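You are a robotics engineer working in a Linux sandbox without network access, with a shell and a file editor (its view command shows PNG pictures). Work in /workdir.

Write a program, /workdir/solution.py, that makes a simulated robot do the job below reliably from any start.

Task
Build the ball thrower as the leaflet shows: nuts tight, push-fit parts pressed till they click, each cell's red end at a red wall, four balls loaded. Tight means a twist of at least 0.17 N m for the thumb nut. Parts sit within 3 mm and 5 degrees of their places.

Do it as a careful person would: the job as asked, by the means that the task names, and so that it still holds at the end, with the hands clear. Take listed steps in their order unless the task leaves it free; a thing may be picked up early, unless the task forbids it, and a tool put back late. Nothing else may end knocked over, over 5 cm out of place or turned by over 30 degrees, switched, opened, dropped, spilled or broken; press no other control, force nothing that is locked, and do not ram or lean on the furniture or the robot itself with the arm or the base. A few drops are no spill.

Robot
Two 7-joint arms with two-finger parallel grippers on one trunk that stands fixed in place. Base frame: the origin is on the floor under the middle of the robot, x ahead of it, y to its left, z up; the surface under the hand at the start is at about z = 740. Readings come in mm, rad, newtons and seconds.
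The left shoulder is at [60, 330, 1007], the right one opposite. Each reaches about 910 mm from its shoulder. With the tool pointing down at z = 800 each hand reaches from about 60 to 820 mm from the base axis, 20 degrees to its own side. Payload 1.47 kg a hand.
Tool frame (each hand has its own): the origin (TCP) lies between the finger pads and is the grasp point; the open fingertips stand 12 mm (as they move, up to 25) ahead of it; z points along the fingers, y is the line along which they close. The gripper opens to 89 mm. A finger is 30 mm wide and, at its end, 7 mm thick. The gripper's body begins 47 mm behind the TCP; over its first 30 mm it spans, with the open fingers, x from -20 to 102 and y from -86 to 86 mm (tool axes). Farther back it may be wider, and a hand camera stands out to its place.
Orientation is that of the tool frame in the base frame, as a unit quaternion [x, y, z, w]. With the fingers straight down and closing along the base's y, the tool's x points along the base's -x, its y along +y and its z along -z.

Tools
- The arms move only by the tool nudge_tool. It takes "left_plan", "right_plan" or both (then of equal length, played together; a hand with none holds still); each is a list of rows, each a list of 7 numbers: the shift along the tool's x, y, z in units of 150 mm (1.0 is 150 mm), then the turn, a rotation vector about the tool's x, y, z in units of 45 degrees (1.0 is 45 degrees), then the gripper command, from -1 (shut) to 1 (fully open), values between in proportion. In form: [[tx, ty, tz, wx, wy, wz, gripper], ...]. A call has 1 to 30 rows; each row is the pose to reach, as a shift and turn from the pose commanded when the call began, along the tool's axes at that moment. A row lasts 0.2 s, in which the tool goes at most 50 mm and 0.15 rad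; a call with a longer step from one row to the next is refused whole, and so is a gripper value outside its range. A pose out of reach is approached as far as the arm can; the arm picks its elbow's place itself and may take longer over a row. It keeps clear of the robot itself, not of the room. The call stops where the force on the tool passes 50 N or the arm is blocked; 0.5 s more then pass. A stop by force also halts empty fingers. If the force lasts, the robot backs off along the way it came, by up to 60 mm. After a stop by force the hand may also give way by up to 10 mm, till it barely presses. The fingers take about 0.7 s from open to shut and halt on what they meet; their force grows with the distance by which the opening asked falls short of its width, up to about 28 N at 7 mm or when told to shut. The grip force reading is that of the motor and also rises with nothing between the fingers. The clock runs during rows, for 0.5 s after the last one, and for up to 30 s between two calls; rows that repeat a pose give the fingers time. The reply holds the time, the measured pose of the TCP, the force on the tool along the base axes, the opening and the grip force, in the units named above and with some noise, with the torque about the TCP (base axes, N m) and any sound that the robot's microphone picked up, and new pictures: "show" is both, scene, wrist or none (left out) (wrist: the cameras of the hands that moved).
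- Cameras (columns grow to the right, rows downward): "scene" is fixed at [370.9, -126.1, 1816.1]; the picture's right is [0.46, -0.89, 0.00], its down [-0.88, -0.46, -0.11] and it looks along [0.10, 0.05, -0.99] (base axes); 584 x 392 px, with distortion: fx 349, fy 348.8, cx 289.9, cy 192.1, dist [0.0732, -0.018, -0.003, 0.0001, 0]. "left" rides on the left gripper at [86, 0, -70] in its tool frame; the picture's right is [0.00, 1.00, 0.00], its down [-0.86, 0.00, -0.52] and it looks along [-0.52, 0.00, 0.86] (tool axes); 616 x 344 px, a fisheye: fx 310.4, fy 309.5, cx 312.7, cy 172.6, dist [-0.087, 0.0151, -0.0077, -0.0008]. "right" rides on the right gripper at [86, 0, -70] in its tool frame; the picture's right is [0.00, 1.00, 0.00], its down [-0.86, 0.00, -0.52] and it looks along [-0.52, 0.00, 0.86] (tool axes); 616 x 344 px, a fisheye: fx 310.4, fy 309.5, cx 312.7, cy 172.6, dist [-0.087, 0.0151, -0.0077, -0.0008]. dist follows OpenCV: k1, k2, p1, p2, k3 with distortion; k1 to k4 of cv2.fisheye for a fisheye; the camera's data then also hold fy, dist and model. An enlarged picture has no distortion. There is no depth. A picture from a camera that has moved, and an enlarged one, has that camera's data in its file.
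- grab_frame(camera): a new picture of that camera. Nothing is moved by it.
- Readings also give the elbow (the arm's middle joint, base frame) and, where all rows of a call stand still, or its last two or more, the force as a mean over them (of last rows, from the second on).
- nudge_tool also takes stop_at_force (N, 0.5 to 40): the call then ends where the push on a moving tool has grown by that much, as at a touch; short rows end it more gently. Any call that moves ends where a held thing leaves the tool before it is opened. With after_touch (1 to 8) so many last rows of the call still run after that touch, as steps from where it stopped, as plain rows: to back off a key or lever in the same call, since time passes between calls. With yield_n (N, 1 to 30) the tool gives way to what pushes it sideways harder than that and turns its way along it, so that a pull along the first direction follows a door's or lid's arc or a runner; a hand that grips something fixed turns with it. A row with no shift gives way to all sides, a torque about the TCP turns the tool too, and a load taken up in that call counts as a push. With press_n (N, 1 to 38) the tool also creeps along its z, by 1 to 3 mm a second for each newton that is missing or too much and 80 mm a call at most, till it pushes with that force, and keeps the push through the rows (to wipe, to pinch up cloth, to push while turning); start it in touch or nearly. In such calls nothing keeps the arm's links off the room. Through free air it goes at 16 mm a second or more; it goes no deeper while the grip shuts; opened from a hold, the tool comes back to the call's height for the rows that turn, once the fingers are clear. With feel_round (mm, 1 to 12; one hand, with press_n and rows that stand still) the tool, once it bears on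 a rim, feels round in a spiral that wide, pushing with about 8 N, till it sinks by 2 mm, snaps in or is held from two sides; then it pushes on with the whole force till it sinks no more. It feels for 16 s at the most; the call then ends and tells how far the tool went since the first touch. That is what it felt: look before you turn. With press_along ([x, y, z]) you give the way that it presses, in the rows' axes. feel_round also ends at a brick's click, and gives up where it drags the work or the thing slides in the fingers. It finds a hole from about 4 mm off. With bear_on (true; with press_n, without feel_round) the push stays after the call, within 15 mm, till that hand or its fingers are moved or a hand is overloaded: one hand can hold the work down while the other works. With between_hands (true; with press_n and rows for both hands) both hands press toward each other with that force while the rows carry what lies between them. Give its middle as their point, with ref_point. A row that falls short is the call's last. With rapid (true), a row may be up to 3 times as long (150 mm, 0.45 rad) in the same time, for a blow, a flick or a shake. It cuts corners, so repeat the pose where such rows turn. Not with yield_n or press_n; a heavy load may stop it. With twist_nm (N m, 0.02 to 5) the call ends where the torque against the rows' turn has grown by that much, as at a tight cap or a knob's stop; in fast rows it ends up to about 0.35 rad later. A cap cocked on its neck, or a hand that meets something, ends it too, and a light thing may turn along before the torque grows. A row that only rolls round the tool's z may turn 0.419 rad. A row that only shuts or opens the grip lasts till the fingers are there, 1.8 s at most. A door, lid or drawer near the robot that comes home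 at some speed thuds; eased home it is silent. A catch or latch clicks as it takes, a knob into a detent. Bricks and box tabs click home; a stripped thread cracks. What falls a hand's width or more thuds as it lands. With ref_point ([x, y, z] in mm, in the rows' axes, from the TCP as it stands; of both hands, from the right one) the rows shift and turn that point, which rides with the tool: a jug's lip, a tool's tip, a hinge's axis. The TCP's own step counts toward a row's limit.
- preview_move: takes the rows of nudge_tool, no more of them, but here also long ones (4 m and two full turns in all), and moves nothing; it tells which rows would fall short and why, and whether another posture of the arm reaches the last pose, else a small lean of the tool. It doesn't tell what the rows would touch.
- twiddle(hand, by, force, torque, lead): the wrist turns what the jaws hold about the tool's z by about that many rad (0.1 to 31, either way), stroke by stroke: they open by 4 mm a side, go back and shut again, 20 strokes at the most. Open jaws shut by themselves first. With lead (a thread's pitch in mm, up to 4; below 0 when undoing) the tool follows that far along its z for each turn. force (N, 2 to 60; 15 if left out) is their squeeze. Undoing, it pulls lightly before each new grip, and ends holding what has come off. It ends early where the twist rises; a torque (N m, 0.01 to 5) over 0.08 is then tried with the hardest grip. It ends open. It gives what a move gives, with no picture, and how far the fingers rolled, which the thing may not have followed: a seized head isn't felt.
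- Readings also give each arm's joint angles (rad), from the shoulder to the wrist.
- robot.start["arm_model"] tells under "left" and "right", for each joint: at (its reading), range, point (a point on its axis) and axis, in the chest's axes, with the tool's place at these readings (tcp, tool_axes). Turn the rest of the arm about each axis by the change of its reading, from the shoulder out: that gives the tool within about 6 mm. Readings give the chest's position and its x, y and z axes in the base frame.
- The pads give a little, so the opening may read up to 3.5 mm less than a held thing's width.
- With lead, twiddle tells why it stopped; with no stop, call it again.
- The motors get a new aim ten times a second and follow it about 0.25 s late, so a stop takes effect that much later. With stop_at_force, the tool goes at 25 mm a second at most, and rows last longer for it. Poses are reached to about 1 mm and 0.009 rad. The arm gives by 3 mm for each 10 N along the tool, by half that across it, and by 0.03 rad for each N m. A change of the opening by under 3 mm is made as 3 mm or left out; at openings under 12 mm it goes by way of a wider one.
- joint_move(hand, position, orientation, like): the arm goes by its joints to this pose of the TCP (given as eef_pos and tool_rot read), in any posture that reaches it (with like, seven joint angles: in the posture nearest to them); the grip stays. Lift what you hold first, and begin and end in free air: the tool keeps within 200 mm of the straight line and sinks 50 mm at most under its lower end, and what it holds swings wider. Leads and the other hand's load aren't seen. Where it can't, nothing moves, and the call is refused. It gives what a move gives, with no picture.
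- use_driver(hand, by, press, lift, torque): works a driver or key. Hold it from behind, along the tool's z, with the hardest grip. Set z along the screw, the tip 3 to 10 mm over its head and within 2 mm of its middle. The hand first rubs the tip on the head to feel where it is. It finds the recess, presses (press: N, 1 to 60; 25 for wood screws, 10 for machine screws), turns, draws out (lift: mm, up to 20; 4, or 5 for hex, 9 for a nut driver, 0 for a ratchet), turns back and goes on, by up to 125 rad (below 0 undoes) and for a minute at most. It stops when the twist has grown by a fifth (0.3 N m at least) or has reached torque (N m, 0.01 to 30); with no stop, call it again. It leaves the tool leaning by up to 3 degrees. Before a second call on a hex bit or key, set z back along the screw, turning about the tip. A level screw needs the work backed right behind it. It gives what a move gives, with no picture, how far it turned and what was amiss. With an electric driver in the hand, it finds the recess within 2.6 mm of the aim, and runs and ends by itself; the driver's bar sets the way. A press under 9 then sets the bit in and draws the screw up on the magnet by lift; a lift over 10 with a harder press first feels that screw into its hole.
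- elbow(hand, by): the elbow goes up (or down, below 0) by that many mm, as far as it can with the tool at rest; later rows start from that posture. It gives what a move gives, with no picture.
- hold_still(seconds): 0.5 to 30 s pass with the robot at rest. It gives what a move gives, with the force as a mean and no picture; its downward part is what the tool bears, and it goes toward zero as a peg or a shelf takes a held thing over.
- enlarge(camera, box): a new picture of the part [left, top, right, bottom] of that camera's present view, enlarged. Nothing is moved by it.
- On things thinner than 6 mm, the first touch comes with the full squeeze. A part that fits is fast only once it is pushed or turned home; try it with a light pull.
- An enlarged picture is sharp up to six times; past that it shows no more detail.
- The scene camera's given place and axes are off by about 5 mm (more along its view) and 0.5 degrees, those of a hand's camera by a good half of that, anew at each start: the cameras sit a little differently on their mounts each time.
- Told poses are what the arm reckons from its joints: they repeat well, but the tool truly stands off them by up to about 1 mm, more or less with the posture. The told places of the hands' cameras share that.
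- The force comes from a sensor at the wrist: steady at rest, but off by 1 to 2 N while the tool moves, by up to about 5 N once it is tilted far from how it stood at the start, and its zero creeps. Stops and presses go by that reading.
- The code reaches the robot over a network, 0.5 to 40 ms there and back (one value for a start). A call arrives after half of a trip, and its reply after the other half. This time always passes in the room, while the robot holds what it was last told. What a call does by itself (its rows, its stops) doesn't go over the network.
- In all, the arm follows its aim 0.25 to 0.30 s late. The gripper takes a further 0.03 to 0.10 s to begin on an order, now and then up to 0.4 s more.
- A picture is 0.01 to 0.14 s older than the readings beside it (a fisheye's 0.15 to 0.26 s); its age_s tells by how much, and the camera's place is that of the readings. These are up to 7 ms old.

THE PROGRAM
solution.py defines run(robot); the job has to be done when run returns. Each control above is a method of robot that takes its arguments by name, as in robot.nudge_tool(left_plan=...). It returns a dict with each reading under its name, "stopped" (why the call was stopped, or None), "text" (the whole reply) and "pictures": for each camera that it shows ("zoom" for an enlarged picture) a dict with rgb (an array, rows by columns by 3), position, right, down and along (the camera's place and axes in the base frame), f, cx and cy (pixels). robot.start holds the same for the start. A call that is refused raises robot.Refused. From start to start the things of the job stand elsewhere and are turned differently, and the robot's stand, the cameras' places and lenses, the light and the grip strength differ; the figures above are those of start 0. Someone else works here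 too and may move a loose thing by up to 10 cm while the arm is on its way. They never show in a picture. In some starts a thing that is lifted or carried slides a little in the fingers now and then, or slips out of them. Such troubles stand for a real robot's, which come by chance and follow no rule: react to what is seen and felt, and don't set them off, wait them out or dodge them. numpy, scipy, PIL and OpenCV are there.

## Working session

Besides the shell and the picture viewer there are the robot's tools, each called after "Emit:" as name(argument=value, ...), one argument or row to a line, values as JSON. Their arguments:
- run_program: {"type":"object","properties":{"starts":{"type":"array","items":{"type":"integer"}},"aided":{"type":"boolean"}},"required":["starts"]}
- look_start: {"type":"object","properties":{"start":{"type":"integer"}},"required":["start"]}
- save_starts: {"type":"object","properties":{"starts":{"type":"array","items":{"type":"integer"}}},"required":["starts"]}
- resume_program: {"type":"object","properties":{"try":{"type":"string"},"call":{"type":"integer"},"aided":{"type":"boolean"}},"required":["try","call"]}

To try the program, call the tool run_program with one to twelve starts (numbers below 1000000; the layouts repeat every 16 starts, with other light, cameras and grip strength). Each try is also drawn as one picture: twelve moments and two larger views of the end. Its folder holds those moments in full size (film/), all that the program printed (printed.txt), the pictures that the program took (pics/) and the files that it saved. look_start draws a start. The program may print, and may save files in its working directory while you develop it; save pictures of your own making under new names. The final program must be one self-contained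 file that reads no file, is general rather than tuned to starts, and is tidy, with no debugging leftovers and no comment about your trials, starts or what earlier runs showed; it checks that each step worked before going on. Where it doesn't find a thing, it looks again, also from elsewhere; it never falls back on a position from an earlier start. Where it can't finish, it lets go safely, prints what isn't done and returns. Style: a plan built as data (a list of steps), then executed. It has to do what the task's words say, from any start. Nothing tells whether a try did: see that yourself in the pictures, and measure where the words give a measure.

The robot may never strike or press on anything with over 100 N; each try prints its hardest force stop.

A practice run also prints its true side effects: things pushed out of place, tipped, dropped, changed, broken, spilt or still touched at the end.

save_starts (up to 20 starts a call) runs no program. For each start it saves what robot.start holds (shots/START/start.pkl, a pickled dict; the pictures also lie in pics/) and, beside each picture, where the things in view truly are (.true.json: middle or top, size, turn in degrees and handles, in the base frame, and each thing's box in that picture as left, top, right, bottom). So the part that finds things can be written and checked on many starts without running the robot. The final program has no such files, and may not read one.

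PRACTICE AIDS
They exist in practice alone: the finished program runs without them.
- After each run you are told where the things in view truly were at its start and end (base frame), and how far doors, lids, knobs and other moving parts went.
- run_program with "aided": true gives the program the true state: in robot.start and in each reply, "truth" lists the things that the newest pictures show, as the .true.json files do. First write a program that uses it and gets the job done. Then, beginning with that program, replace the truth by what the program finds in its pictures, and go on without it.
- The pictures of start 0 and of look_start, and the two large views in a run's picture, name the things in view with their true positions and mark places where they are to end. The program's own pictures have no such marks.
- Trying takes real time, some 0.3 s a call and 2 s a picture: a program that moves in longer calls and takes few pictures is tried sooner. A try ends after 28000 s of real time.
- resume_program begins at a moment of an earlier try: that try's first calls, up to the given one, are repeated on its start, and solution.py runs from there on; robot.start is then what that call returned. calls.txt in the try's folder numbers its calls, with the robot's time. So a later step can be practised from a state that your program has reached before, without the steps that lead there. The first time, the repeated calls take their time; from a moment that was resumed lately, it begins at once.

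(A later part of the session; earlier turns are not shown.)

```bash
cd /workdir; cut -c1-200 runs/017_start16/log.txt | grep -v "at grasp\|stop_at_force': 6"
```

```text
   [355.1] joint_move {'hand': 'left'} pos [ 359.9  300.5 1007.5] F [ 0.5 -0.5 -0.3] M [0.08 0.08 0.01] w 33.2 g 0.3 | 
   [356.4] joint_move {'hand': 'right'} pos [ 359.8 -330.  1006.8] F [-0.1  0.3  0. ] M [-0.07 -0.02  0.01] w 50.8 g 0.1 | 
=== step 7 after call 214 t=356.4 left sw 0.6 el [ -63.9  344.9 1277. ] q [ 0.12 -0.61 -0.01  2.47 -0.01  1.28 -2.25] right sw 0.7 el [ -67.1 -333.9 1276. ] q [ 0.03 -0.62 -0.02  2.48 -0.02  1.28 -2.3
flywheel right cost 3.565845749457676 lean 0.00011459665254114654
 lying [ 1.01  0.8  -0.89 -0.   -0.04  0.01] 0.52
 width 47.2 F [-0.2  0.2  0.2] held [ 0.09  0.   25.19] t 365.1
  b base [ 0.32  1.45 -1.53 -0.15 -0.16  0.1 ] 0.42 held moved [ 0.33  0.21  1.31 -0.14  0.1   0.  ] 0.5 | part-seat [-0.63 -1.35 26.95] [ 0.06 -0.27  0.  ] w 55.2
  above: off [ 0.65  0.21 20.45  0.06  0.31 -0.  ]
   [372.4] nudge_tool {'stop_at_force': 4} pos [464.8   4.3 854. ] F [-0.5 -0.3  0.4] M [-0.08 -0.01  0.01] w 55.2 g 27.1 | stopped in row 5 (right hand): touch
  after touch: off [-0.65  0.52 15.65 -0.16 -0.22  0.  ]
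   [374.2] nudge_tool {'press_n': 6} pos [464.2   4.3 849.9] F [-0.2 -0.3 -0.7] M [-0.06 -0.02  0.01] w 55.2 g 27.6 | 
  after press: off [-0.65 -0.08 11.55 -0.16 -0.22  0.  ]
   [376.0] nudge_tool {'press_n': 11} pos [465.1   4.4 839. ] F [-4.8 -4.  12.8] M [-0.19  0.16  0.  ] w 55.2 g 28.0 | 
  after press: off [-0.75  0.82  0.65 -0.1  -0.37  0.  ]
   [377.8] nudge_tool {'press_n': 16} pos [465.1   4.4 839. ] F [-3.9 -4.1 14.3] M [-0.16  0.17  0.  ] w 55.2 g 27.8 | 
  after press: off [-0.75  0.82  0.65 -0.2  -0.33  0.  ]
   [379.6] nudge_tool {'press_n': 21} pos [465.2   4.4 838. ] F [-7.6 -6.5 20.3] M [-0.32  0.29  0.  ] w 55.2 g 28.1 | heard: snap
  after press: off [-0.75  0.92 -0.35  0.05 -0.31 -0.04]
   [381.4] nudge_tool {'press_n': 26} pos [465.3   4.5 837.9] F [-8.7 -8.5 25.6] M [-0.44  0.37  0.  ] w 55.2 g 27.8 | 
  after press: off [-0.85  1.02 -0.45  0.11 -0.46  0.  ]
   [383.2] nudge_tool {'press_n': 31} pos [465.3   4.6 833.2] F [-11.3 -11.4  32.1] M [-0.41  0.4   0.  ] w 54.8 g 27.7 | 
  after press: off [-0.95  1.02 -5.15  0.01 -0.42  0.  ]
   [384.8] nudge_tool {'press_n': 1} pos [464.5   4.1 833.1] F [ 0.3 -0.1  0. ] M [-0.03 -0.05  0.01] w 54.8 g 28.2 | 
  relaxed: off [-0.45  0.22 -5.25 -0.2  -0.33  0.11]
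  c base [-0.56  0.64 -0.11 -0.26  0.14  0.15] 0.43 held moved [ 3.66  0.47  2.66 -0.44 -0.92 -0.  ] 0.24 | part-seat [ 2.35  4.01 -4.31] [-0.37 -1.53  0.  ] w 54.8
  opened: off [-0.55  0.22 -5.15 -0.2  -0.33  0.11]
  final base [-0.65  0.59  0.06 -0.15  0.11  0.13] 0.42 part-seat [ 0.57  0.63 -2.03] [ 0.   -0.36 -0.  ] 0.51
  real 77
=== step 8 after call 233 t=387.5 left sw 0.6 el [ -63.9  344.9 1277. ] q [ 0.12 -0.61 -0.01  2.47 -0.01  1.28 -2.25] right sw 5.7 el [ 178.  -261.8 1272. ] q [ 0.41  0.3   0.31  1.97 -0.13  0.89 -1.5
flywheel right cost 3.3048134903383226 lean 0.00011459665254114654
 lying [ 0.97  1.1  -0.38  0.06 -0.11 -0.  ] 0.53
 width 46.8 F [0.1 0.2 0.2] held [-0.2   0.   25.38] t 396.4
  b base [ 0.26 -0.24  0.39 -0.37  0.67  0.17] 0.56 held moved [ 0.43  1.13 -0.38  0.42 -0.05 -0.  ] 0.19 | part-seat [-2.43  1.55 25.59] [ 0.48 -0.94  0.  ] w 46.8
  above: off [-0.2  -0.26 19.88  0.26  0.24  0.01]
   [404.3] nudge_tool {'stop_at_force': 4} pos [464.7 -92.  840.2] F [1.1 0.6 0. ] M [ 0.   -0.01  0.01] w 55.2 g 27.9 | 
  after touch: off [-0.49  0.94 -1.72  0.13 -0.07  0.01]
   [406.1] nudge_tool {'press_n': 6} pos [465.  -92.1 839.7] F [ 0.  -0.1  5.5] M [-0.03 -0.08  0.01] w 55.2 g 27.6 | 
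  after press: off [-0.38  1.24 -2.22 -0.22 -0.3   0.01]
   [407.9] nudge_tool {'press_n': 11} pos [465.6 -91.7 839.5] F [-1.4 -0.9 10.7] M [-0.09  0.03  0.01] w 55.2 g 28.0 | 
  after press: off [-0.78  1.85 -2.42 -0.26 -0.41  0.01]
   [409.7] nudge_tool {'press_n': 16} pos [466.3 -91.5 839.3] F [-2.3 -1.4 15.8] M [-0.13  0.08  0.01] w 55.2 g 28.0 | 
  after press: off [-0.97  2.55 -2.62 -0.37 -0.36  0.01]
   [411.5] nudge_tool {'press_n': 21} pos [465.9 -91.5 838.5] F [-4.8 -3.  20.6] M [-0.29  0.16  0.01] w 55.2 g 28.2 | heard: snap
  after press: off [-0.98  2.15 -3.42 -0.26 -0.41  0.01]
   [413.2] nudge_tool {'press_n': 26} pos [465.9 -91.4 838.5] F [-6.4 -3.4 25.5] M [-0.35  0.24  0.  ] w 55.2 g 28.0 | 
  after press: off [-1.08  2.15 -3.42 -0.37 -0.36  0.01]
   [415.0] nudge_tool {'press_n': 31} pos [466.1 -91.  836.1] F [-9.  -5.3 31.9] M [-0.3   0.32  0.  ] w 55.2 g 27.6 | 
  after press: off [-1.47  2.35 -5.82 -0.32 -0.26  0.01]
   [416.6] nudge_tool {'press_n': 1} pos [465.1 -91.8 836.3] F [2.4 1.3 1. ] M [ 0.05 -0.2   0.01] w 55.2 g 27.9 | 
  relaxed: off [-0.68  1.35 -5.62 -0.53 -0.17  0.  ]
  c base [ 0.29 -0.02 -0.24 -0.14  0.21  0.03] 0.45 held moved [-0.42 -1.57  3.77 -0.68 -0.32 -0.  ] 0.47 | part-seat [ 0.71  0.33 -1.41] [ 0.01 -0.    0.  ] w 55.2
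  opened: off [ 0.1  -0.16 -6.82 -0.53 -0.17  0.  ]
  final base [ 0.5   0.27 -0.42  0.06  0.22  0.15] 0.57 part-seat [ 0.09  0.17 -1.13] [-0.13 -0.36 -0.  ] 0.53
  real 56
=== step 9 after call 252 t=419.4 left sw 0.5 el [ -63.9  344.9 1277. ] q [ 0.12 -0.61 -0.01  2.47 -0.01  1.28 -2.25] right sw 2.5 el [ 143.1 -295.  1290.9] q [ 0.22  0.13  0.32  2.18 -0.04  0.84 -1.8
cell right cost 6.2526796507029205 lean 10.000000000649905
 lying [ 0.61  0.74  0.54 -0.07 -0.09  0.  ] 0.72
 width 18.4 F [0.2 0.1 0.5] held [ 0.24  0.   21.82] t 428.4
  b base [-0.01  0.48 -0.63 -0.11  0.26 -0.15] 0.5 held moved [ 0.79 -0.02  1.44  0.3   0.22  0.  ] 0.55 | part-seat [ 1.09 -0.95 25.39] [ 0.11  0.05 -0.  ] w 18.4
  above: off [ 0.14  0.22 21.19  0.02  0.05  0.11]
   [436.0] nudge_tool {'stop_at_force': 4} pos [530.   38.8 802.4] F [ 0.6 -0.3  0.8] M [-0.13 -0.02 -0.01] w 18.4 g 27.9 | stopped in row 8 (right hand): touch
  after touch: off [ 0.93 -0.09  3.69  0.02 -0.12  0.11]
   [437.8] nudge_tool {'press_n': 6} pos [530.1  38.9 802.3] F [-2.5 -3.6  5.2] M [-0.23  0.03  0.01] w 18.4 g 28.2 | 
  after press: off [ 0.83  0.01  3.59  0.02 -0.28  0.11]
   [439.6] nudge_tool {'press_n': 11} pos [530.2  39.  802.2] F [-4.5 -5.5 10.2] M [-0.33  0.12  0.02] w 18.4 g 27.4 | 
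  after press: off [ 0.73  0.11  3.49  0.1  -0.36  0.1 ]
   [441.4] nudge_tool {'press_n': 16} pos [530.3  39.1 802.1] F [-6.7 -7.1 15.2] M [-0.44  0.17  0.02] w 18.4 g 28.0 | 
  after press: off [ 0.64  0.21  3.39  0.11 -0.53  0.18]
   [443.2] nudge_tool {'press_n': 21} pos [530.1  39.4 801.8] F [-8.7 -8.6 19.8] M [-0.58  0.23 -0.02] w 18.4 g 27.7 | 
  after press: off [ 0.33  0.02  3.09  0.11 -0.69  0.18]
   [445.0] nudge_tool {'press_n': 26} pos [530.3  39.6 801.6] F [-10.   -8.9  24.2] M [-0.66  0.25 -0.07] w 18.4 g 27.5 | 
  after press: off [ 0.14  0.22  2.89 -0.04 -0.69  0.36]
   [446.8] nudge_tool {'press_n': 31} pos [530.7  40.9 797.3] F [-10.4  -9.5  26.5] M [-0.37  0.23  0.05] w 18.0 g 27.6 | 
  after press: off [-1.16  0.63 -1.41 -0.22 -0.2   0.13]
   [448.4] nudge_tool {'press_n': 1} pos [530.6  40.8 797.6] F [ 2.4  1.9 -0.2] M [-0.04  0.01  0.06] w 18.0 g 27.7 | 
  relaxed: off [-1.06  0.53 -1.11 -0.16  0.05 -0.04]
  c base [-0.4   0.86 -0.79 -0.22  0.2  -0.18] 0.44 held moved [ 0.52  0.54  1.79  0.21 -2.18  0.  ] 0.29 | part-seat [ 1.12  0.68 -1.37] [ 0.11 -2.08  0.  ] w 18.0
  opened: off [-0.26  0.32 -1.21 -0.16  0.05 -0.04]
  final base [-0.38  1.   -0.73 -0.14  0.19 -0.2 ] 0.49 part-seat [-0.76  0.13  4.23] [-0.11  2.06  0.  ] 0.33
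  real 58
=== step 10 after call 271 t=451.1 left sw 0.5 el [ -63.9  344.9 1277. ] q [ 0.12 -0.61 -0.01  2.47 -0.01  1.28 -2.25] right sw 11.5 el [ 248.9 -209.8 1203.2] q [ 0.5   0.68  0.28  1.48 -0.34  1.14 -0
cell right cost 3.9429528363890025 lean 0.00011459665254114654
 lying [ 0.76  1.08 -0.15 -0.08  0.02 -0.  ] 0.71
 width 18.4 F [0.  0.2 0.3] held [ 0.58  0.   18.56] t 459.1
  b base [ 0.01  0.22 -0.41  0.37  0.02 -0.03] 0.4 held moved [ 0.54  0.67  0.34 -0.16 -0.18 -0.  ] 0.57 | part-seat [ 0.53 -0.81 25.73] [-0.43 -0.26  0.  ] w 18.4
  above: off [-0.52  0.84 19.42 -0.08 -0.18  0.06]
   [466.8] nudge_tool {'stop_at_force': 4} pos [570.6  35.1 801.2] F [ 0.7  0.6 -0.9] M [ 0.02 -0.01  0.03] w 18.0 g 28.2 | stopped in row 8 (right hand): touch
  after touch: off [-0.02  0.63  5.42 -0.08  0.31  0.06]
   [468.6] nudge_tool {'press_n': 6} pos [570.5  35.1 801. ] F [ 0.4 -0.2  5.4] M [-0.03  0.04  0.02] w 18.0 g 27.9 | 
  after press: off [-0.02  0.53  5.22 -0.49  0.39  0.06]
   [470.4] nudge_tool {'press_n': 11} pos [570.4  35.2 797.5] F [-1.9 -0.8  7.1] M [-0.08  0.07  0.  ] w 18.0 g 28.1 | 
  after press: off [-0.13  0.43  1.72 -0.33  0.39  0.06]
   [472.2] nudge_tool {'press_n': 16} pos [570.7  35.4 794.8] F [-5.1 -3.7 15.9] M [-0.33  0.11  0.02] w 18.0 g 27.7 | heard: snap
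  after press: off [-0.32  0.74 -0.98 -0.57  0.14  0.06]
   [473.9] nudge_tool {'press_n': 21} pos [570.8  35.5 794.7] F [-7.7 -6.  21. ] M [-0.26  0.15  0.02] w 18.0 g 27.9 | 
  after press: off [-0.42  0.84 -1.08 -0.57  0.14  0.06]
   [475.7] nudge_tool {'press_n': 26} pos [570.9  35.6 794.5] F [-10.   -7.9  25.6] M [-0.23  0.19  0.02] w 18.4 g 27.4 | 
  after press: off [-0.52  0.94 -1.28 -0.57  0.31  0.06]
   [477.5] nudge_tool {'press_n': 31} pos [571.1  36.  793.8] F [-12.7  -9.9  30.7] M [-0.28  0.28  0.02] w 18.0 g 27.7 | 
  after press: off [-0.92  1.14 -1.98 -0.49  0.22  0.06]
   [479.1] nudge_tool {'press_n': 1} pos [571.   35.8 794.1] F [2.8 2.  0.2] M [-0.03 -0.04  0.02] w 18.0 g 28.0 | 
  relaxed: off [-0.72  1.04 -1.68 -0.32  0.22  0.06]
  c base [-0.28  0.52 -0.65  0.12  0.07 -0.  ] 0.41 held moved [ 0.49 -0.23  2.06  0.34 -1.55 -0.  ] 0.5 | part-seat [ 1.56  0.52 -1.74] [ 0.43 -1.37 -0.  ] w 18.0
  opened: off [ 0.17 -0.17 -3.08  0.24 -0.02  0.06]
  final base [-0.26  0.44 -0.6   0.02  0.05  0.02] 0.49 part-seat [-0.66  0.32  0.7 ] [ 0.15  0.25 -0.  ] 0.84
  real 52
=== step 11 after call 290 t=481.8 left sw 0.6 el [ -63.9  344.9 1277. ] q [ 0.12 -0.61 -0.02  2.47 -0.01  1.28 -2.25] right sw 11.2 el [ 261.  -228.3 1202.1] q [ 0.41  0.69  0.28  1.5  -0.2   0.98 -0
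control board right cost 4.619784812175055 lean 0.00011459665254114654
 lying [ 1.75  1.22 -0.66 -0.01 -0.    0.06] 0.5
 width 30.0 F [-0.1  0.2  0.2] held [ 0.43  0.   31.16] t 490.0
  b base [ 0.08 -0.53 -0.6   0.06  0.11 -0.01] 0.8 held moved [ 0.1   0.16 -1.5  -0.15  0.69  0.05] 0.49 | part-seat [-0.4  -0.   14.55] [-0.14  0.83  0.35] w 30.0
  above: off [ 0.2   0.66  8.84 -0.02 -0.31  0.14]
   [496.0] nudge_tool {'stop_at_force': 4} pos [ 553.4 -120.7  802.6] F [0.2 0.  0.2] M [-0.06  0.01  0.02] w 30.0 g 28.0 | stopped in row 5 (right hand): touch
  after touch: off [ 0.09 -0.14  4.64 -0.02 -0.31  0.14]
   [497.8] nudge_tool {'press_n': 6} pos [ 554.3 -121.1  801.9] F [-0.9 -1.4  5.5] M [0.02 0.11 0.07] w 30.0 g 27.8 | 
  after press: off [ 0.5   0.76  3.94  0.06  0.1  -0.02]
   [499.6] nudge_tool {'press_n': 11} pos [ 554.4 -121.2  801.8] F [-3.7 -2.9 11. ] M [0.1  0.16 0.12] w 30.0 g 27.7 | 
  after press: off [ 0.6   0.86  3.84 -0.02  0.34 -0.1 ]
   [501.4] nudge_tool {'press_n': 16} pos [ 554.5 -121.2  801.7] F [-5.7 -3.9 15. ] M [0.13 0.22 0.14] w 30.0 g 28.3 | 
  after press: off [ 0.6   0.96  3.74  0.06  0.42 -0.1 ]
   [503.1] nudge_tool {'press_n': 21} pos [ 554.6 -121.2  801.6] F [-8.5 -5.2 20.6] M [0.07 0.31 0.13] w 30.0 g 27.8 | 
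  after press: off [ 0.6   1.06  3.64 -0.02  0.34 -0.1 ]
   [504.9] nudge_tool {'press_n': 26} pos [ 554.7 -121.1  801.6] F [-11.   -6.2  26. ] M [-0.04  0.42  0.09] w 30.0 g 28.1 | 
  after press: off [ 0.51  1.16  3.64 -0.02  0.18 -0.02]
   [506.7] nudge_tool {'press_n': 31} pos [ 554.8 -120.9  801.4] F [-12.9  -7.1  30.1] M [-0.15  0.44  0.05] w 30.0 g 27.7 | 
  after press: off [ 0.31  1.26  3.44  0.06 -0.07 -0.02]
   [508.3] nudge_tool {'press_n': 1} pos [ 553.4 -120.5  802. ] F [0.3 0.2 0. ] M [-0.04  0.04  0.03] w 30.0 g 27.9 | 
  relaxed: off [-0.11 -0.13  4.04  0.06 -0.07 -0.02]
  c base [-0.16  0.06 -0.48 -0.05  0.16  0.09] 0.86 held moved [-0.43  0.36  0.19  0.12  2.02  0.06] 0.46 | part-seat [-0.22 -0.58  4.26] [ 0.18  1.9  -0.01] w 30.0
  opened: off [-0.01 -0.14  3.94  0.06 -0.07 -0.02]
  final base [-0.43  0.08 -0.11  0.03  0.27  0.1 ] 0.86 part-seat [-0.58 -0.01  1.82] [ 0.06 -0.78 -0.09] 0.46
  real 47
=== step 12 after call 309 t=511.0 left sw 0.6 el [ -63.9  344.9 1277. ] q [ 0.12 -0.61 -0.02  2.47 -0.01  1.28 -2.25] right sw 6.6 el [ 213.9 -292.9 1259. ] q [ 0.14  0.39  0.28  1.94 -0.15  0.83 -1.
knob right cost 3.8178256159105746 lean 0.00011459665254114654
 lying [ 0.65  1.03 -0.69 -0.05  0.22  0.02] 0.6
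 width 18.4 F [0.3 0.  0. ] held [ 0.06  0.   29.9 ] t 521.5
  b base [ 0.06  0.02 -0.28  0.01  0.2  -0.03] 0.86 held moved [ 0.17  0.43 -0.15  0.38 -0.15 -0.  ] 0.56 | part-seat [-0.07  0.88 22.13] [ 0.33 -0.17 -0.  ] w 18.4
  above: off [ 0.3  -0.5  15.03  0.23  0.08  0.49]
   [527.1] nudge_tool {'stop_at_force': 4} pos [ 554.9 -130.2  824.6] F [-0.1  0.4  0.2] M [-0.05  0.02  0.02] w 18.4 g 27.4 | stopped in row 4 (right hand): touch
  after touch: off [-0.09  0.7  10.63 -0.17 -0.17 -0.  ]
   [528.9] nudge_tool {'press_n': 6} pos [ 554.9 -130.3  824.5] F [-1.3 -1.   5.4] M [-0.08  0.06  0.03] w 18.4 g 27.9 | 
  after press: off [ 0.01  0.7  10.53 -0.33 -0.17 -0.  ]
   [530.6] nudge_tool {'press_n': 11} pos [ 555.1 -130.2  824.4] F [-5.2 -2.1 11.3] M [-0.09  0.2   0.03] w 18.4 g 27.6 | 
  after press: off [-0.08  0.9  10.43 -0.17 -0.17 -0.  ]
   [532.4] nudge_tool {'press_n': 16} pos [ 555.2 -130.3  824.1] F [-5.9 -3.3 15.9] M [-0.14  0.24  0.04] w 18.4 g 28.5 | 
  after press: off [ 0.02  1.   10.13 -0.41 -0.09 -0.  ]
   [534.2] nudge_tool {'press_n': 21} pos [ 555.4 -128.9  821.9] F [-7.6 -2.5 20.4] M [-0.14  0.31  0.03] w 18.8 g 28.3 | heard: snap
  after press: off [-1.38  1.22  7.93 -0.33 -0.17 -0.16]
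   [536.0] nudge_tool {'press_n': 26} pos [ 555.4 -128.5  821.5] F [-10.8  -2.7  24.7] M [-0.14  0.38  0.02] w 18.8 g 28.0 | 
  after press: off [-1.78  1.22  7.53 -0.33 -0.17 -0.08]
   [537.8] nudge_tool {'press_n': 31} pos [ 554.9 -127.5  815. ] F [-13.4  -3.1  29.5] M [-0.07  0.33 -0.01] w 18.8 g 27.8 | 
  after press: off [-2.78  0.73  1.03 -0.65  0.15 -0.33]
   [539.4] nudge_tool {'press_n': 1} pos [ 554.9 -127.6  815.1] F [-0.4  3.9  0.8] M [ 0.1  -0.01  0.02] w 18.8 g 27.2 | 
  relaxed: off [-2.68  0.73  1.13 -0.41  0.4  -0.33]
  c base [ 0.01  0.28 -0.4  -0.01  0.17  0.13] 0.87 held moved [-0.95  0.24 -0.59  0.13  1.51 -0.  ] 0.27 | part-seat [-3.68  0.67  0.63] [ 0.56  1.93 -0.  ] w 18.8
  opened: off [-0.68  0.91  0.23 -0.33 -0.17 -0.33]
  final base [ 0.11  0.28 -0.1   0.08  0.28  0.17] 0.86 part-seat [-0.21  0.32  1.12] [ 0.93 -0.08 -0.  ] 0.47
  real 55
=== step 13 after call 328 t=542.1 left sw 0.6 el [ -63.9  344.9 1277. ] q [ 0.12 -0.61 -0.02  2.47 -0.01  1.28 -2.25] right sw 6.6 el [ 208.  -299.  1264.1] q [ 0.11  0.36  0.3   1.95 -0.13  0.84 -1.
servo right cost 4.444863276770038 lean 0.00011459665254114654
 lying [ 0.15  1.44 -0.7   0.   -0.12  0.05] 0.61
 width 12.0 F [0.2 0.6 0.5] held [-1.76  0.   42.41] t 549.2
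  b base [ 0.54 -0.43 -1.67  0.14 -0.11  0.08] 0.39 held moved [ 1.4  -0.05 -1.26  0.22 -0.28  0.25] 0.46 | part-seat [ 2.29  1.5  25.75] [ 0.25 -0.3   0.02] w 12.0
  above: off [ 0.31  0.47 19.04 -0.01  0.43 -0.01]
   [555.5] nudge_tool {'stop_at_force': 4} pos [576.5 -38.8 842.4] F [0.4 0.1 0.4] M [-0.06  0.04  0.03] w 12.0 g 28.1 | stopped in row 3 (right hand): touch
  after touch: off [ 0.09 -0.43 16.74  0.24 -0.13 -0.02]
   [557.3] nudge_tool {'press_n': 6} pos [576.6 -38.8 842.4] F [-2.8 -3.   5.8] M [-0.12  0.17  0.04] w 12.0 g 27.9 | 
  after press: off [ 0.1  -0.33 16.74  0.32 -0.21 -0.02]
   [559.1] nudge_tool {'press_n': 11} pos [576.8 -38.9 842.2] F [-4.3 -3.2 10.1] M [-0.1   0.19  0.05] w 12.0 g 28.0 | 
  after press: off [ 0.2  -0.13 16.54  0.24 -0.13 -0.02]
   [560.9] nudge_tool {'press_n': 16} pos [577.4 -38.9 842.1] F [-7.5 -6.  15.5] M [-0.17  0.29  0.07] w 12.0 g 27.8 | 
  after press: off [ 0.21  0.47 16.44  0.24 -0.13 -0.02]
   [562.7] nudge_tool {'press_n': 21} pos [577.7 -38.7 835. ] F [-7.9 -6.7 20.3] M [-0.21  0.36  0.04] w 12.0 g 27.9 | heard: snap
  after press: off [ 0.01  0.77  9.34 -0.17 -0.22  0.15]
   [564.5] nudge_tool {'press_n': 26} pos [577.8 -38.6 834.9] F [-10.2  -8.3  25. ] M [-0.27  0.39  0.02] w 12.0 g 28.0 | 
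  after press: off [-0.09  0.88  9.24 -0.25 -0.13  0.15]
   [566.3] nudge_tool {'press_n': 31} pos [577.9 -38.4 834.9] F [-13.4 -10.2  31.4] M [-0.33  0.44  0.01] w 12.0 g 28.0 | 
  after press: off [-0.29  0.98  9.24 -0.25 -0.3   0.15]
   [567.9] nudge_tool {'press_n': 1} pos [577.8 -38.5 835. ] F [ 2.8 -0.5 -0.2] M [-0.03 -0.15  0.09] w 12.0 g 27.6 | 
  relaxed: off [-0.19  0.88  9.34 -0.33 -0.05 -0.02]
  c base [-1.17  1.08  0.17 -0.01  0.46  0.01] 0.37 held moved [ 1.1   0.46 -0.36  0.54 -0.79 -0.01] 0.36 | part-seat [ 2.17 -0.02  7.33] [ 1.02 -1.4   0.07] w 12.0
  opened: off [-0.3  -0.22  9.14  0.32 -0.37 -0.02]
  final base [-0.83  1.17  1.61  0.47 -0.34 -0.01] 0.43 part-seat [-0.59 -0.18  7.63] [-0.34  0.98  0.02] 0.57
  real 64
=== step 14 after call 347 t=570.6 left sw 0.6 el [ -64.1  345.2 1277.2] q [ 0.12 -0.61 -0.02  2.47 -0.01  1.28 -2.25] right sw 10.6 el [ 242.  -267.1 1234.2] q [ 0.24  0.53  0.33  1.63 -0.2   1.02 -0
feeder left cost 4.190307361223542 lean 0.00011459665254114654
   [574.8] joint_move {'hand': 'right'} pos [ 359.3 -330.2 1006.9] F [0.2 0.2 0.3] M [-0.04  0.03  0.03] w 20.0 g 0.1 | 
 lying [-0.96  0.05  0.6  -0.13 -0.14  0.13] 0.68
 width 54.0 F [0.4 0.1 0.9] held [ -0.24   0.   102.9 ] t 581.2
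  b base [-0.45 -1.69  0.68 -0.62  0.07  0.02] 0.55 held moved [ 0.25  0.38  0.22  0.25  0.09 -0.15] 0.64 | part-seat [ 0.16  0.76 16.81] [ 0.74  0.2  -0.23] w 54.0
  above: off [ 0.45  0.32 12.72  0.01  0.04  0.23]
   [587.6] nudge_tool {'stop_at_force': 4} pos [523.5 -41.4 870.8] F [ 0.2 -0.3  0.7] M [0.03 0.03 0.  ] w 54.0 g 28.1 | stopped in row 6 (left hand): touch
  after touch: off [ 0.35  0.12  1.52  0.17  0.04 -0.26]
   [589.4] nudge_tool {'press_n': 6} pos [523.6 -41.6 870.6] F [-1.4  1.2  5.4] M [ 0.11  0.15 -0.03] w 54.0 g 27.9 | 
  after press: off [ 0.55  0.22  1.32  0.01  0.04 -0.09]
   [591.2] nudge_tool {'press_n': 11} pos [523.4 -41.8 870.3] F [-2.4  1.4 10.4] M [ 0.1   0.17 -0.04] w 54.0 g 28.1 | 
  after press: off [ 0.75  0.01  1.02  0.17  0.2  -0.01]
   [593.0] nudge_tool {'press_n': 16} pos [524.3 -42.8 869.7] F [-2.8  1.3 15.1] M [0.08 0.28 0.02] w 54.0 g 27.6 | 
  after press: off [ 1.76  0.9   0.42  0.25  0.29 -0.09]
   [594.8] nudge_tool {'press_n': 21} pos [523.5 -42.  867.8] F [-6.5  5.2 19.7] M [0.05 0.17 0.  ] w 54.0 g 28.0 | heard: snap
  after press: off [ 0.95  0.11 -1.48  0.49  0.37 -0.09]
   [596.6] nudge_tool {'press_n': 26} pos [523.6 -43.8 859.7] F [-6.6  3.5 19.7] M [0.02 0.17 0.04] w 53.6 g 27.4 | 
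  after press: off [ 2.75  0.19 -9.58  0.57  0.45 -0.09]
   [598.4] nudge_tool {'press_n': 31} pos [523.5 -45.4 841.3] F [-4.5 -0.2 16.9] M [0.08 0.07 0.02] w 54.8 g 26.9 | 
  after press: off [  4.35   0.07 -27.98   0.81   0.53  -0.09]
   [600.0] nudge_tool {'press_n': 1} pos [523.  -44.5 841.2] F [ 1.2 -6.2  0.5] M [ 0.09 -0.14  0.  ] w 53.2 g 26.6 | 
  relaxed: off [  3.44  -0.42 -28.08   0.41   0.29  -0.01]
  c base [-1.61 -1.31  1.9  -1.06  0.13  0.35] 0.34 held moved [-1.5  -0.37  1.05  0.22  0.73 -0.37] 0.07 | part-seat [  3.68  -0.08 -28.21] [ 1.07  0.38 -0.69] w 53.2
  opened: off [  3.44  -0.42 -27.98   0.57   0.12  -0.01]
  final base [-0.59 -0.66  0.28 -0.63  0.05  0.11] 0.49 part-seat [ 0.   -0.04  0.31] [ 0.5  -0.26  0.05] 0.61
  real 60
=== step 15 after call 368 t=603.1 left sw 8.5 el [ 226.  234. 1235.] q [ 0.45  0.53  0.28  1.61 -0.15  1.04 -0.79] right sw 0.9 el [ -67.  -334.9 1276. ] q [ 0.03 -0.62 -0.02  2.48 -0.02  1.28 -2.34]
tube left cost 5.112405357534535 lean 0.00011459665254114654
 lying [ 0.89  0.88  0.8   0.14  0.1  -0.01] 0.76
 width 57.6 F [ 0.2 -0.5  0.2] held [ -0.81   0.   125.  ] t 611.0
```

```bash
cd /workdir && ls && ls src dev runs && wc -l src/*.py dev/*.py && cat build.sh
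```

```text
build.sh
dev
pics
runs
shots
solution.py
src
start0
dev:
D_ball.pk
D_base.pk
D_base2.pk
D_board.pk
D_cell.pk
D_feeder.pk
D_knob.pk
D_motor.pk
D_nut.pk
D_plate.pk
D_servo.pk
D_spacer.pk
D_tube.pk
D_wheel.pk
colours.py
core.py
he_l.pk
leaf.py
lib0.py
loc.py
m_base.py
m_base2.py
m_base3.py
m_fing.py
m_parts.py
measure.py
mkresume.py
old_edges.py
ortho.py
reach.py
sh.py
t1.py
t2.py
t3.py
t4.py
t5.py
t6.py
t7.py
t8.py
tri.py
viz.py
x1.py
x2.py
x3.py
x4.py
x_blob.py
x_common.py

runs:
002_start0
003_start0
004_start0
005_start0
006_start0
007_start0
008_start0
009_start0
010_start0
011_start0
012_start0
013_start16
014_start0
014_start1
014_start2
014_start3
015_start16
016_start16
017_start16

src:
00_head.py
10_geometry.py
20_shape.py
25_parts.py
27_kinds.py
30_view.py
32_fit.py
40_arm.py
50_bench.py
60_work.py
    10 src/00_head.py
    58 src/10_geometry.py
   149 src/20_shape.py
   127 src/25_parts.py
    27 src/27_kinds.py
    65 src/30_view.py
    77 src/32_fit.py
   188 src/40_arm.py
    36 src/50_bench.py
   101 src/60_work.py
    37 dev/colours.py
     3 dev/core.py
    18 dev/leaf.py
    56 dev/lib0.py
    12 dev/loc.py
    26 dev/m_base.py
     9 dev/m_base2.py
     9 dev/m_base3.py
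    18 dev/m_fing.py
    72 dev/m_parts.py
    72 dev/measure.py
     6 dev/mkresume.py
    13 dev/old_edges.py
    22 dev/ortho.py
     8 dev/reach.py
     7 dev/sh.py
    10 dev/t1.py
    11 dev/t2.py
    15 dev/t3.py
    12 dev/t4.py
    21 dev/t5.py
    11 dev/t6.py
    10 dev/t7.py
    10 dev/t8.py
    21 dev/tri.py
    22 dev/viz.py
     8 dev/x1.py
    73 dev/x2.py
   105 dev/x3.py
    25 dev/x4.py
     1 dev/x_blob.py
    51 dev/x_common.py
  1632 total
#!/bin/bash
cd /workdir; cat src/[0-9]*.py "$@" | python3 -c "import sys; print(sys.stdin.read().rstrip())" > solution.py; python3 -c "import ast;ast.parse(open('solution.py').read())"; wc -l solution.py
```

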